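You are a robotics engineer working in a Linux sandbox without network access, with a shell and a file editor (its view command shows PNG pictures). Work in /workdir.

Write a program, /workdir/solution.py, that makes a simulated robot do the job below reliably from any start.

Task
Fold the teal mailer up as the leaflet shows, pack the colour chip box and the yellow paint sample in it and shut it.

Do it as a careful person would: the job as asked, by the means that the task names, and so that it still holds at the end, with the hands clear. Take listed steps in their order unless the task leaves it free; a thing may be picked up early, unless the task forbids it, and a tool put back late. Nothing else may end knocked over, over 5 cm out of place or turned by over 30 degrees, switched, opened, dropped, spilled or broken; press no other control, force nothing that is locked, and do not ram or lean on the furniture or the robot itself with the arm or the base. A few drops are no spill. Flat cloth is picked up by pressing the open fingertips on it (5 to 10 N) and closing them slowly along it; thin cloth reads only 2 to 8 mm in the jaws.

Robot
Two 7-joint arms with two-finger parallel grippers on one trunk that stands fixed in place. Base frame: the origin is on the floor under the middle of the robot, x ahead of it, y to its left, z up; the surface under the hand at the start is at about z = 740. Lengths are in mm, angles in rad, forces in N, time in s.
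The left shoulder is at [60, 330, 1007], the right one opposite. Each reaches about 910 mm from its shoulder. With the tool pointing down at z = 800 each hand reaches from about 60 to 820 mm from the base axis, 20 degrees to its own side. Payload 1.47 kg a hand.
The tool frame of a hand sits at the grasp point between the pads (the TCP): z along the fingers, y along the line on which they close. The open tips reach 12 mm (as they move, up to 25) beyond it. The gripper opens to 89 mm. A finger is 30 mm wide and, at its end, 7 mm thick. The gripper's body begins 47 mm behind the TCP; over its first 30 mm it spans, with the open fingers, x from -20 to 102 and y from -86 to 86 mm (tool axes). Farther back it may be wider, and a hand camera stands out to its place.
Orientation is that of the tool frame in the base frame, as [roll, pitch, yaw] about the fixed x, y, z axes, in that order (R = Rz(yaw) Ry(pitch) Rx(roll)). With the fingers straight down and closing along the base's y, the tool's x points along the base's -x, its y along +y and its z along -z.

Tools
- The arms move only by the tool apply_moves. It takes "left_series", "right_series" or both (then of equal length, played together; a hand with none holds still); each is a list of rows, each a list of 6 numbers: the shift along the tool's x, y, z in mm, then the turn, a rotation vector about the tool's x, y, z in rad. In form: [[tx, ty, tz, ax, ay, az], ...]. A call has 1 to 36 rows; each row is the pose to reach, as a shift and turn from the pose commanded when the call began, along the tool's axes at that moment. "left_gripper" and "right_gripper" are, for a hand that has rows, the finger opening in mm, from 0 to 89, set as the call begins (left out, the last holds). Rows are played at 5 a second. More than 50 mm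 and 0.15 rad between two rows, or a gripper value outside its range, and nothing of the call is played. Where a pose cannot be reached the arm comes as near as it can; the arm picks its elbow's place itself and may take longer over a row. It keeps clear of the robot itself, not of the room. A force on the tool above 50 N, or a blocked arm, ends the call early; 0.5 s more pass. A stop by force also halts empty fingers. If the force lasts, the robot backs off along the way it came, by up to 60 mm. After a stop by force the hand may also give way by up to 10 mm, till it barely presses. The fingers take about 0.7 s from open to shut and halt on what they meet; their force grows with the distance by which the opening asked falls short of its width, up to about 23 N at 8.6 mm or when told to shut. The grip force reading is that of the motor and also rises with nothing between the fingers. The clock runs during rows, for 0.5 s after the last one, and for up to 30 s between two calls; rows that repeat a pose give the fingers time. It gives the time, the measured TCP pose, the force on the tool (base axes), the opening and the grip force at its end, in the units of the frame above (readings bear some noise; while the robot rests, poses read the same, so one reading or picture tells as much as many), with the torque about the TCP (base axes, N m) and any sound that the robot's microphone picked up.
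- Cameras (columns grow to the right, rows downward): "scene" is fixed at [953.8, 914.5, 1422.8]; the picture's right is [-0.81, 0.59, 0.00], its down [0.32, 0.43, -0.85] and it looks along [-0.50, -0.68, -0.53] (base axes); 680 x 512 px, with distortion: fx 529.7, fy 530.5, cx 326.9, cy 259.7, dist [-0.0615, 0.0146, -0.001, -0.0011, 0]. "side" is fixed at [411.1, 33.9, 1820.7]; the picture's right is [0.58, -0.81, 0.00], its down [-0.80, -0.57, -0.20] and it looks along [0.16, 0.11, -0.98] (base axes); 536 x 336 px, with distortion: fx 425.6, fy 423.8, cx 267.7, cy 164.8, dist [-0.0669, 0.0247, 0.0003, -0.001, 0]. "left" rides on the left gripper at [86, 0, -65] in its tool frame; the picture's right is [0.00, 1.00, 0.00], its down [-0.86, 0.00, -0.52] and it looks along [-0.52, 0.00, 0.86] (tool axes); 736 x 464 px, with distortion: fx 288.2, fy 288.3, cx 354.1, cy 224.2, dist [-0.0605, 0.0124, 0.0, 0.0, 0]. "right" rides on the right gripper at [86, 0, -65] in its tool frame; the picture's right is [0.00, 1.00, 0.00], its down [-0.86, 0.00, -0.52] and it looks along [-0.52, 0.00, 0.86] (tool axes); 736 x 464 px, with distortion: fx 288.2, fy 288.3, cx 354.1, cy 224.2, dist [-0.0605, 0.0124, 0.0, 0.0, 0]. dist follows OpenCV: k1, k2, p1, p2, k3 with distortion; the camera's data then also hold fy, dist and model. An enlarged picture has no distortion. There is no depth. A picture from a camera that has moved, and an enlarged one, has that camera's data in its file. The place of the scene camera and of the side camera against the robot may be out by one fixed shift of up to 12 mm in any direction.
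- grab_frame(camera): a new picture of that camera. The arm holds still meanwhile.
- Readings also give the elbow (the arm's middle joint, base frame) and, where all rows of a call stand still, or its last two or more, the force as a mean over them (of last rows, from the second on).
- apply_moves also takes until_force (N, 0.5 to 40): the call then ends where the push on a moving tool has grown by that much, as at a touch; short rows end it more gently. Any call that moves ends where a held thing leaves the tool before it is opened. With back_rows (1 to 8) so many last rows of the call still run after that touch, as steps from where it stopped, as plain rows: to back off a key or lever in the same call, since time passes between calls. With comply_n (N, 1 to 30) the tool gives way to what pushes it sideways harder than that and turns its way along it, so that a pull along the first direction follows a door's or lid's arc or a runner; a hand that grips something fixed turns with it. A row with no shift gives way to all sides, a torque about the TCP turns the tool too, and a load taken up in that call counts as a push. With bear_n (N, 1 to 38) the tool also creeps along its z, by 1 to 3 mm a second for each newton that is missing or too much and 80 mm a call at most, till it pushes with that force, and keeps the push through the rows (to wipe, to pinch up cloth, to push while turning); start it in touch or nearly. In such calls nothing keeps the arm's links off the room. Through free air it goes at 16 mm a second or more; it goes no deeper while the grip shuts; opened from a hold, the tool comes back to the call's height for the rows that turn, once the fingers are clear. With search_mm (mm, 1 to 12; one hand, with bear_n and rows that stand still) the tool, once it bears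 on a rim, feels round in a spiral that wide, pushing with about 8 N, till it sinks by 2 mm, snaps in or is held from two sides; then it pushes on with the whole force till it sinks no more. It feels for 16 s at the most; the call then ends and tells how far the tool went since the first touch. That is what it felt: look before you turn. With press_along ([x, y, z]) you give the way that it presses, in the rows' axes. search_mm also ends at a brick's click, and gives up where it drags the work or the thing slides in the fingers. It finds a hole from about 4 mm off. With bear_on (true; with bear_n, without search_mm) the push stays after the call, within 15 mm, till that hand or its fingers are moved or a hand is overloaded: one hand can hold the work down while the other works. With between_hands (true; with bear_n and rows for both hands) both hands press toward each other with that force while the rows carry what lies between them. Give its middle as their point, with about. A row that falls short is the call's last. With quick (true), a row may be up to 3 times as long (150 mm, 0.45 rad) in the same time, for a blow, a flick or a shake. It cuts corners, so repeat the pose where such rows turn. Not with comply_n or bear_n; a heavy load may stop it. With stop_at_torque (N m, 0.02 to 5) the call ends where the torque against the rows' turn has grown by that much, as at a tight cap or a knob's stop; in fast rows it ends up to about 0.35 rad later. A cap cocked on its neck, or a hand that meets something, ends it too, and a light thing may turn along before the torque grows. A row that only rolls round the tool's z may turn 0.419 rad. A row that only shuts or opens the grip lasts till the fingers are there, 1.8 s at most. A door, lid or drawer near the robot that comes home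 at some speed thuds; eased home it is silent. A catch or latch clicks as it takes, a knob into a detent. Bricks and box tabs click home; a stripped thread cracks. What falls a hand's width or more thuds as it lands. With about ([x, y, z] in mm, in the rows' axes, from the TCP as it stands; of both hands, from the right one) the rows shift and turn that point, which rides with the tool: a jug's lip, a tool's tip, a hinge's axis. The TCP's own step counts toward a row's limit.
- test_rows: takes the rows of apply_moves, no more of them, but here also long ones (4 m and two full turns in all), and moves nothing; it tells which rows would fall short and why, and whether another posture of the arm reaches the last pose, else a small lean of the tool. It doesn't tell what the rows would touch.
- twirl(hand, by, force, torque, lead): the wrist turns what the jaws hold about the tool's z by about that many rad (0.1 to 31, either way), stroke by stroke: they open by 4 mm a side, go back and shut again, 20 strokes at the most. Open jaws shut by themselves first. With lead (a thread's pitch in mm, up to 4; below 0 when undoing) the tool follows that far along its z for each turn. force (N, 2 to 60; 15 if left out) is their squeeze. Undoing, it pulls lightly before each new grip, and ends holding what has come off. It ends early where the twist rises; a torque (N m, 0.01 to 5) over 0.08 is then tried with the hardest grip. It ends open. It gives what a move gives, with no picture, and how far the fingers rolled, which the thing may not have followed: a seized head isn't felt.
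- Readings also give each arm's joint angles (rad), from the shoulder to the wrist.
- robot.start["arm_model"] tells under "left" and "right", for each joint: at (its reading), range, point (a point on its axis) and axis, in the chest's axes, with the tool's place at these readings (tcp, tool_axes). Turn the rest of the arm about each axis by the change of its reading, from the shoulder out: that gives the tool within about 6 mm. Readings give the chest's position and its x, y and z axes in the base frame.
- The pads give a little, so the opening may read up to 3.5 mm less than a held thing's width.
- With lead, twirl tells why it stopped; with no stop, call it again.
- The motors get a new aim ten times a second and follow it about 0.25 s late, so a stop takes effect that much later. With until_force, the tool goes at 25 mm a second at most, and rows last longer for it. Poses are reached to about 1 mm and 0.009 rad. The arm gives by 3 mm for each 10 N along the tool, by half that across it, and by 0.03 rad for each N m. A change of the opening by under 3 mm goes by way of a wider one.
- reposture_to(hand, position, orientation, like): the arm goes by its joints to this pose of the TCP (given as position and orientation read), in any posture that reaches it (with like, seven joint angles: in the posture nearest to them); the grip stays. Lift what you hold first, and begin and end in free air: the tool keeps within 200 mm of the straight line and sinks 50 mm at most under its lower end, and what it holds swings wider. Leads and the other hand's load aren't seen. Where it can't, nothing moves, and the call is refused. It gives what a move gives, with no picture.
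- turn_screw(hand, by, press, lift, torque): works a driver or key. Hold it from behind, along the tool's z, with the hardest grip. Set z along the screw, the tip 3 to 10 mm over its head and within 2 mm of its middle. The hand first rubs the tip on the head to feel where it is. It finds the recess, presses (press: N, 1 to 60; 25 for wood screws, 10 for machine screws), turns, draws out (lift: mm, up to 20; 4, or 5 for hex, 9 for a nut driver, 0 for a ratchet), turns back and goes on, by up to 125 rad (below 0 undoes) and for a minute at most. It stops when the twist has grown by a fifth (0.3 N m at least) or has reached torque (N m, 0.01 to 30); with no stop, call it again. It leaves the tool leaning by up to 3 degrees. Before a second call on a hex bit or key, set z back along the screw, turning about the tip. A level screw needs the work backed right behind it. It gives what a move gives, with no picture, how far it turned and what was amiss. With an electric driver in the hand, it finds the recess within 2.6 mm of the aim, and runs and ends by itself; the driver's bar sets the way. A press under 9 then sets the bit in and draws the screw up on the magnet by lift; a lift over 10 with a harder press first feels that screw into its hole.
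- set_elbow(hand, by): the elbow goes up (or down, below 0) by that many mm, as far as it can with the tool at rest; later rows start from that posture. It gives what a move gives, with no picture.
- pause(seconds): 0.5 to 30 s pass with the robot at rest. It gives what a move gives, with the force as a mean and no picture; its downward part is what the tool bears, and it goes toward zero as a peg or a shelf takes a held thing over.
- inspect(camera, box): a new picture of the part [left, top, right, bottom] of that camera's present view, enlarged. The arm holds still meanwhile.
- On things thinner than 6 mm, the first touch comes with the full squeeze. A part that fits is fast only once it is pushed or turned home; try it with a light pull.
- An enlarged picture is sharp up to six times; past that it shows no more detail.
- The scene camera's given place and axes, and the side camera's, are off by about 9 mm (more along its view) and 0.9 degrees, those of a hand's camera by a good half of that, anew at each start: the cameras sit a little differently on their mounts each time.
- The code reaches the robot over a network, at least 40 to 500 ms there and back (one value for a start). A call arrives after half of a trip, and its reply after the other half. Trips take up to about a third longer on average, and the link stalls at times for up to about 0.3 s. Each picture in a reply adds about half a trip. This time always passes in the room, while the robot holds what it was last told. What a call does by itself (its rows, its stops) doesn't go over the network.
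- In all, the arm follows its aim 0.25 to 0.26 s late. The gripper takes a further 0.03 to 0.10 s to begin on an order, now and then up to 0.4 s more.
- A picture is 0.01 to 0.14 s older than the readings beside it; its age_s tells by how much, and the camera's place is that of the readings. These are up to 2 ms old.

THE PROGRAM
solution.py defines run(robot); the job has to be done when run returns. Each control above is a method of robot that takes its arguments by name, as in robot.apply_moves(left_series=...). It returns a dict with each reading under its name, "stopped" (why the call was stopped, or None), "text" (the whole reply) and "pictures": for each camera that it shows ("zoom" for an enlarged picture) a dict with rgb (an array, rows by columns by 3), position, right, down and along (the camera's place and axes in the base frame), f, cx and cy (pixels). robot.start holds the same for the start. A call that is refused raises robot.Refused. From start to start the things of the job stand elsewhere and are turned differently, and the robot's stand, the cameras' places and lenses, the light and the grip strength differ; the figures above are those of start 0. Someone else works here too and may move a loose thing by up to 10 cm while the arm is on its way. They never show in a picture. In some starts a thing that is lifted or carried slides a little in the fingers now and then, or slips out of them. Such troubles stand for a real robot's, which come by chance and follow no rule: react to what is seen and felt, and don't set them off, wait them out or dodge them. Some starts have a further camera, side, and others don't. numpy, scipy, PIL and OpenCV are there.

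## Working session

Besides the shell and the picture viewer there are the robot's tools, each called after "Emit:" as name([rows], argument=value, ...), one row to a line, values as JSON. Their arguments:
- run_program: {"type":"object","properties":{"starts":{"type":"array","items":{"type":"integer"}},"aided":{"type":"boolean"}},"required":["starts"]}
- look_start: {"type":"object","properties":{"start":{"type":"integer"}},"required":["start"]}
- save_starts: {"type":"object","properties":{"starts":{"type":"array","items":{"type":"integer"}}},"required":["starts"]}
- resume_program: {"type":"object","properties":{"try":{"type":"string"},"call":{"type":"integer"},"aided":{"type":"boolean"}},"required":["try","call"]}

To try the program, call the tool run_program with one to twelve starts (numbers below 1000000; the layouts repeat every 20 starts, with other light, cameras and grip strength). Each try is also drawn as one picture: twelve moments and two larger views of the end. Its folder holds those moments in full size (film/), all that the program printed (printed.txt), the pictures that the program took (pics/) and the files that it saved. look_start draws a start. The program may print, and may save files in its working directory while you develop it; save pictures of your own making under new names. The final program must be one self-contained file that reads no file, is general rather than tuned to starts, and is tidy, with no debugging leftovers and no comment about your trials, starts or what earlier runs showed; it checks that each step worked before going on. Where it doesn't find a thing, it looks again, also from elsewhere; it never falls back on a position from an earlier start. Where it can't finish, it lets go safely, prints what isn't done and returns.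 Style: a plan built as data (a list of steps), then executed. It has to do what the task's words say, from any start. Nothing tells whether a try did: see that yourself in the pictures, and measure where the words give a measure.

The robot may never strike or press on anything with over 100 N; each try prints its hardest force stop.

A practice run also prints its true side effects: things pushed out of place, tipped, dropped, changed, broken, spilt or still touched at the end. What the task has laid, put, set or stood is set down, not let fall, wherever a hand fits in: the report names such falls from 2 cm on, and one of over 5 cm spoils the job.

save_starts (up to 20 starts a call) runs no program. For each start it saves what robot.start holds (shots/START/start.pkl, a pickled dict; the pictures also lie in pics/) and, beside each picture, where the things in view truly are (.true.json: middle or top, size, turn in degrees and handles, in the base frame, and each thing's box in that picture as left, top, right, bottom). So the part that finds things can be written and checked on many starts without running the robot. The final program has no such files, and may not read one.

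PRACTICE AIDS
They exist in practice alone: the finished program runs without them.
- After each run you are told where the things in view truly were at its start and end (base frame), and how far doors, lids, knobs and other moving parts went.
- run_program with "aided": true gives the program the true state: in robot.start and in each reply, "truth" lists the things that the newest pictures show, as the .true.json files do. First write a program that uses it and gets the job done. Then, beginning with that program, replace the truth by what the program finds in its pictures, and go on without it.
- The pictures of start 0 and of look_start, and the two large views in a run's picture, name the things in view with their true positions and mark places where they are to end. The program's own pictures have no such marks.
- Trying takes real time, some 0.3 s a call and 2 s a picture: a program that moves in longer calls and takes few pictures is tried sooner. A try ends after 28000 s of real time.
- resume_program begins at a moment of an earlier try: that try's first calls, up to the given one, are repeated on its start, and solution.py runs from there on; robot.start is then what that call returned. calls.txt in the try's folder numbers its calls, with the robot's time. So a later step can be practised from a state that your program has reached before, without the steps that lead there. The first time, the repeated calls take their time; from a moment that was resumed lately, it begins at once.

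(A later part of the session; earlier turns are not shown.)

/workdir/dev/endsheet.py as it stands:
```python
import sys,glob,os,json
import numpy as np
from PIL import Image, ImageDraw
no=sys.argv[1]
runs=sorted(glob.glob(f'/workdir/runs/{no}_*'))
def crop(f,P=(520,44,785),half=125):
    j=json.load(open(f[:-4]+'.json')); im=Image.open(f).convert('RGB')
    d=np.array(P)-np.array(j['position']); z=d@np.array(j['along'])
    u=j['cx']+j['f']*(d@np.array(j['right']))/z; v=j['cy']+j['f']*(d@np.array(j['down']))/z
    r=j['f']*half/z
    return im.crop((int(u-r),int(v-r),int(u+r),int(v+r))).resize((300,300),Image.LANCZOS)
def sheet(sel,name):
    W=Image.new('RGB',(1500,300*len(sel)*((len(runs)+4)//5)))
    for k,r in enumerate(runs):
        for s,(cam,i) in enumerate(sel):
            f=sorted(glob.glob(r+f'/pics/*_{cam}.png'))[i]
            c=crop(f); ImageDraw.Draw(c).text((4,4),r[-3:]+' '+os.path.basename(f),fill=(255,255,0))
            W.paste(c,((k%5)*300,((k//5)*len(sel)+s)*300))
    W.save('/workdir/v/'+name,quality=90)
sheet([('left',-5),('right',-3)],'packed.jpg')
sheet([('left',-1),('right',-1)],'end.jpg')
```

```bash
cd /workdir && python3 dev/endsheet.py 072 && grep -H "" runs/072_*/printed.txt | grep -v "folded, packed and shut"; md5sum solution.py dev/final_v1.py runs/072_start219/solution.py; grep -nE "open\(|truth|pickle|imwrite|\.save\(|^import|^from|print\(" solution.py; grep -niE "#.*(start [0-9]|trial|earlier run|run [0-9]|debug|todo)" solution.py; sed -n 1,30p solution.py; tail -75 solution.py
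```

```text
runs/072_start219/printed.txt:Trying to move the goods out of the way: it slipped out of the fingers.
07ae2228cd3ecfb33a47fff9a9f85235  solution.py
07ae2228cd3ecfb33a47fff9a9f85235  dev/final_v1.py
07ae2228cd3ecfb33a47fff9a9f85235  runs/072_start219/solution.py
11:import re
12:from collections import defaultdict, namedtuple
13:from contextlib import suppress
14:from functools import partial
16:import cv2
17:import numpy as np
18:from scipy.ndimage import map_coordinates
19:from scipy.spatial import ConvexHull
20:from scipy.spatial.transform import Rotation
1616:            print(f"Trying to {step.goal}: {trouble}.")
1628:            print(f"Giving up: {trouble}.")
1633:            print("Not done: " + "; ".join(later.goal for later in PLAN[index:]) + ".")
1635:    print("The mailer is folded, packed and shut.")
"""Folds the teal mailer, packs the two colour samples in it and shuts it.

The job is the list PLAN at the end of this file. Each step has an action and a check. An action
begins and ends with both hands standing by, from where their cameras measure the mailer's place
and the angles of its creases; the check reads these, and the action is repeated if it fails.

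Lengths are in mm, forces in N, angles in degrees. Poses are 4 x 4 matrices in the base frame.
The mailer's frame lies on the table under the middle of its floor: Y points to the lid, X along
the front wall. A "side" is +1 for the left hand and the mailer's +X end, -1 for the others.
"""
import re
from collections import defaultdict, namedtuple
from contextlib import suppress
from functools import partial

import cv2
import numpy as np
from scipy.ndimage import map_coordinates
from scipy.spatial import ConvexHull
from scipy.spatial.transform import Rotation

LEFT, RIGHT = 1, -1
SIDES = (LEFT, RIGHT)
HAND = {LEFT: "left", RIGHT: "right"}
SHOULDER = {side: np.array([60.0, side * 330.0, 1007.0]) for side in SIDES}
DOWN = (0, 0, -1)
TABLE_Z = 740.0


class Trouble(Exception):
# "needs" are the steps whose checks have to hold, or be made to hold again, before each try.
Step = namedtuple("Step", "goal action check creases needs", defaults=((), ()))
TRIES = 4


def crease_step(goal, action, least, creases, needs=()):
    return Step(goal, action, lambda job: all(job.angles[crease] >= least for crease in creases), creases, needs)


FIND = Step("find the mailer and the goods", look_around, lambda job: job.eyes.calibrated)
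MAKE_ROOM = Step("move the goods out of the way", make_room, lambda job: not goods_in_the_way(job))
BRING_NEAR = Step("bring the front wall within reach", push_nearer, lambda job: not push_needed(job.mailer))
FRONT = crease_step("fold up the front wall", fold_front_wall, 74, ["front wall"], [MAKE_ROOM, BRING_NEAR])
PLACE = Step("slide the mailer to the workplace", slide_to_workplace, at_workplace)
BACK = crease_step("fold up the back wall", fold_back_wall, 76, ["back wall"], [MAKE_ROOM, PLACE])
EAR_STEPS = {side: crease_step(f"fold in the {HAND[side]} ears", partial(fold_ears, side=side), 72,
                               [named(ear, side) for ear in EARS], [MAKE_ROOM]) for side in SIDES}
SIDE_STEPS = {side: Step(f"roll in the {HAND[side]} side wall", partial(roll_side_wall, side=side),
                         partial(Job.is_rolled, side=side), [named(part, side) for part in SIDE_WALL],
                         [MAKE_ROOM, EAR_STEPS[side]]) for side in SIDES}
PACK_SAMPLE = Step(f"pack the {SAMPLE.name}", partial(pack, good=SAMPLE), partial(Job.is_packed, good=SAMPLE),
                   (), [PLACE])
PUSH_ASIDE = Step("make room beside it", push_sample_aside, sample_is_aside, (), [PACK_SAMPLE])
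PACK_CHIP_BOX = Step(f"pack the {CHIP_BOX.name}", partial(pack, good=CHIP_BOX),
                     partial(Job.is_packed, good=CHIP_BOX), (), [PLACE, PUSH_ASIDE])
WING_STEPS = [crease_step(f"fold the lid's {HAND[side]} wing", partial(fold_wing, side=side), 81,
                          [named("wing", side)], [PLACE]) for side in SIDES]
TUCK = crease_step("fold the tuck flap", fold_tuck, 40, ["tuck flap"], [PLACE])
REOPEN = Step("stand the lid up again", reopen_lid, lambda job: not 25 < lid_opening(job) < 65, ["lid", "tuck flap"])
SHUT = Step("shut the lid", shut_lid, lambda job: lid_opening(job) < 9, ["lid", "tuck flap"],
            [REOPEN, PLACE, *WING_STEPS, TUCK])

PLAN = [FIND, MAKE_ROOM, BRING_NEAR, FRONT, BACK, EAR_STEPS[RIGHT], EAR_STEPS[LEFT], SIDE_STEPS[LEFT],
        SIDE_STEPS[RIGHT], PACK_SAMPLE, PUSH_ASIDE, PACK_CHIP_BOX, *WING_STEPS, TUCK, SHUT]


def take_stock(job, step):
    """Looks at the mailer and the goods after an action, and after a failed one at what it needs."""
    if job.eyes.calibrated:
        job.survey(step.creases)
        needed = [crease for need in step.needs for crease in need.creases]
        if needed and not step.check(job):
            job.survey(needed)


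def carry_out(job, step):
    """Tries a step until its check holds; tells whether it does."""
    for _ in range(TRIES):
        if step.check(job):
            return True
        if not all(carry_out(job, need) for need in step.needs):
            return False
        try:
            step.action(job)
        except Trouble as trouble:
            print(f"Trying to {step.goal}: {trouble}.")
            job.clear_hands()
        take_stock(job, step)
    return step.check(job)


def run(robot):
    job = Job(robot)
    for index, step in enumerate(PLAN):
        try:
            done = carry_out(job, step)
        except Trouble as trouble:
            print(f"Giving up: {trouble}.")
            done = False
            with suppress(Trouble):
                job.clear_hands()
        if not done:
            print("Not done: " + "; ".join(later.goal for later in PLAN[index:]) + ".")
            return
    print("The mailer is folded, packed and shut.")
```

View /workdir/v/packed.jpg

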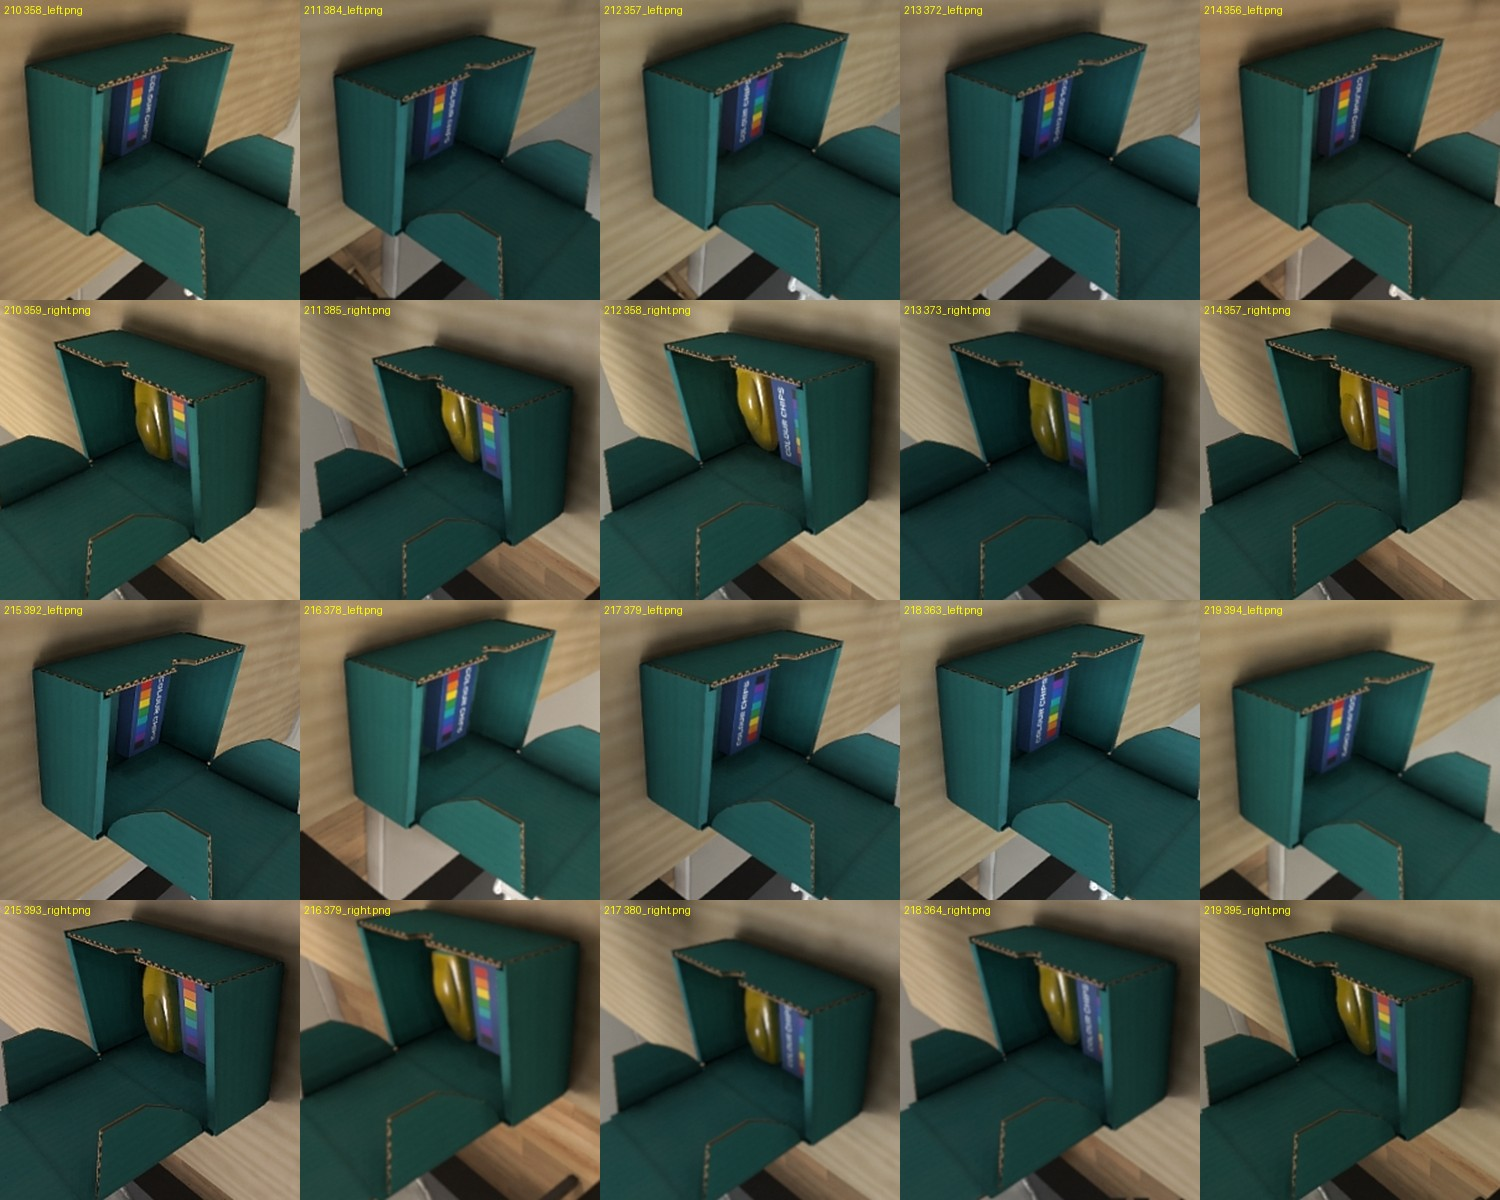

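View /workdir/v/end.jpg

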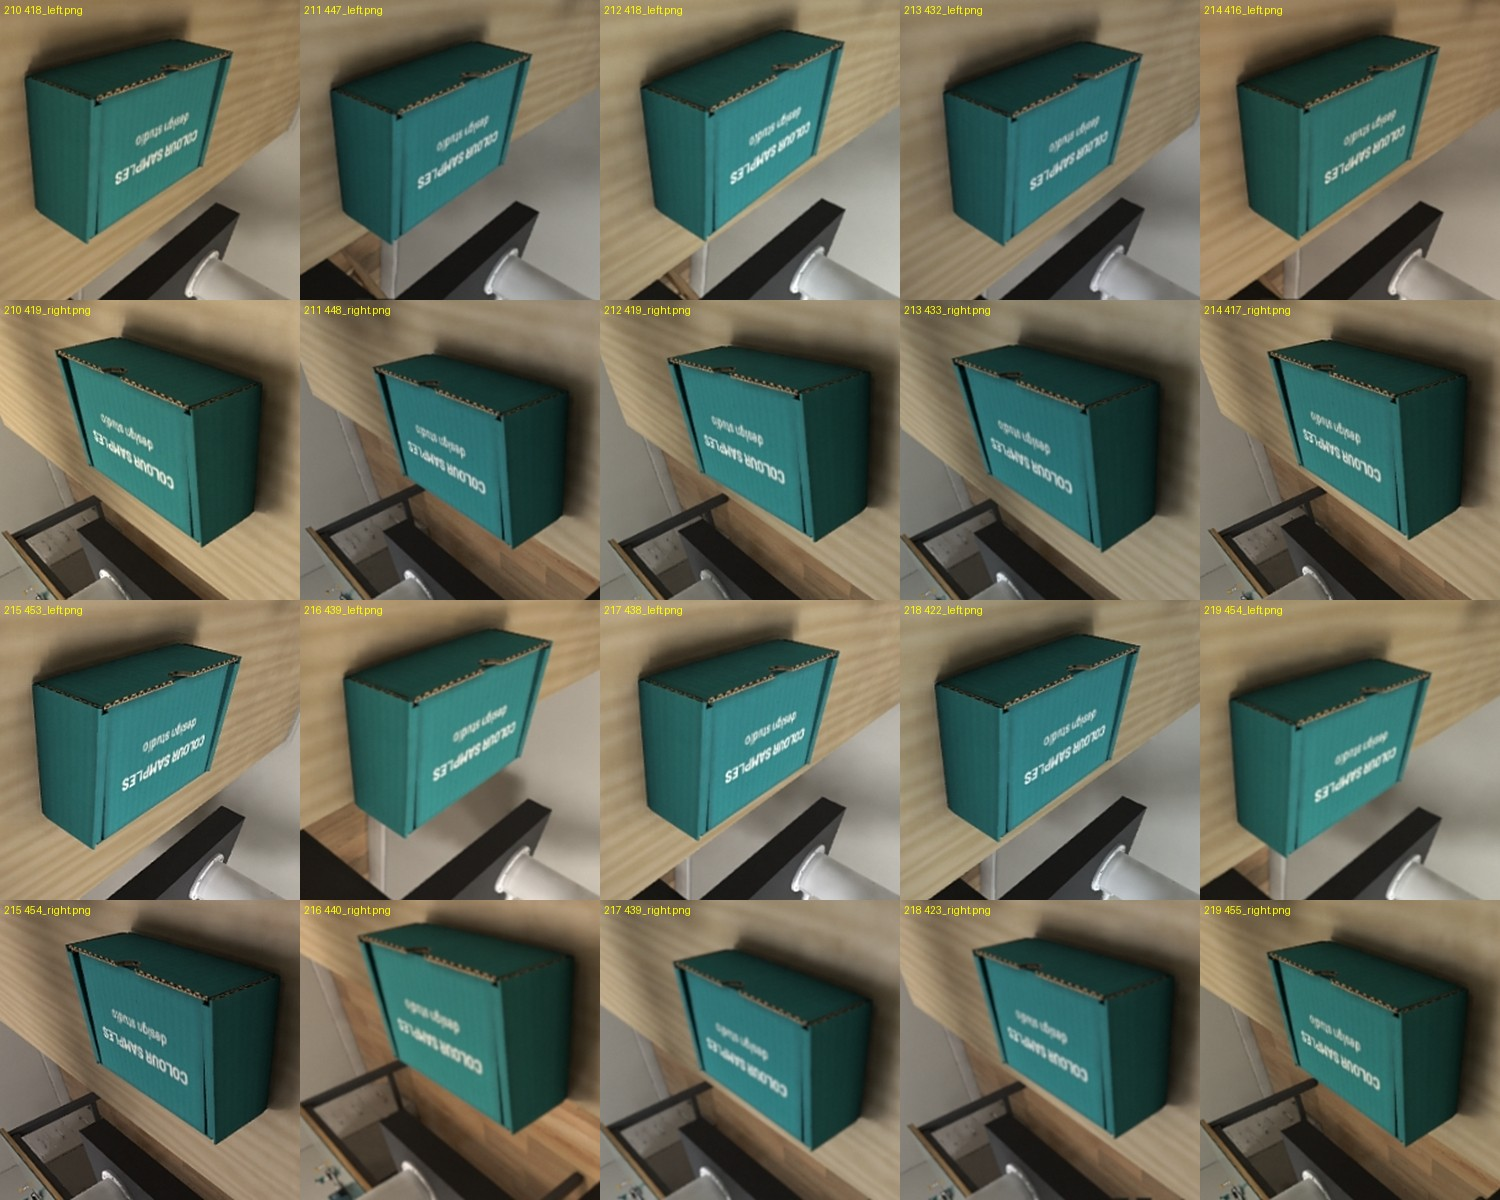

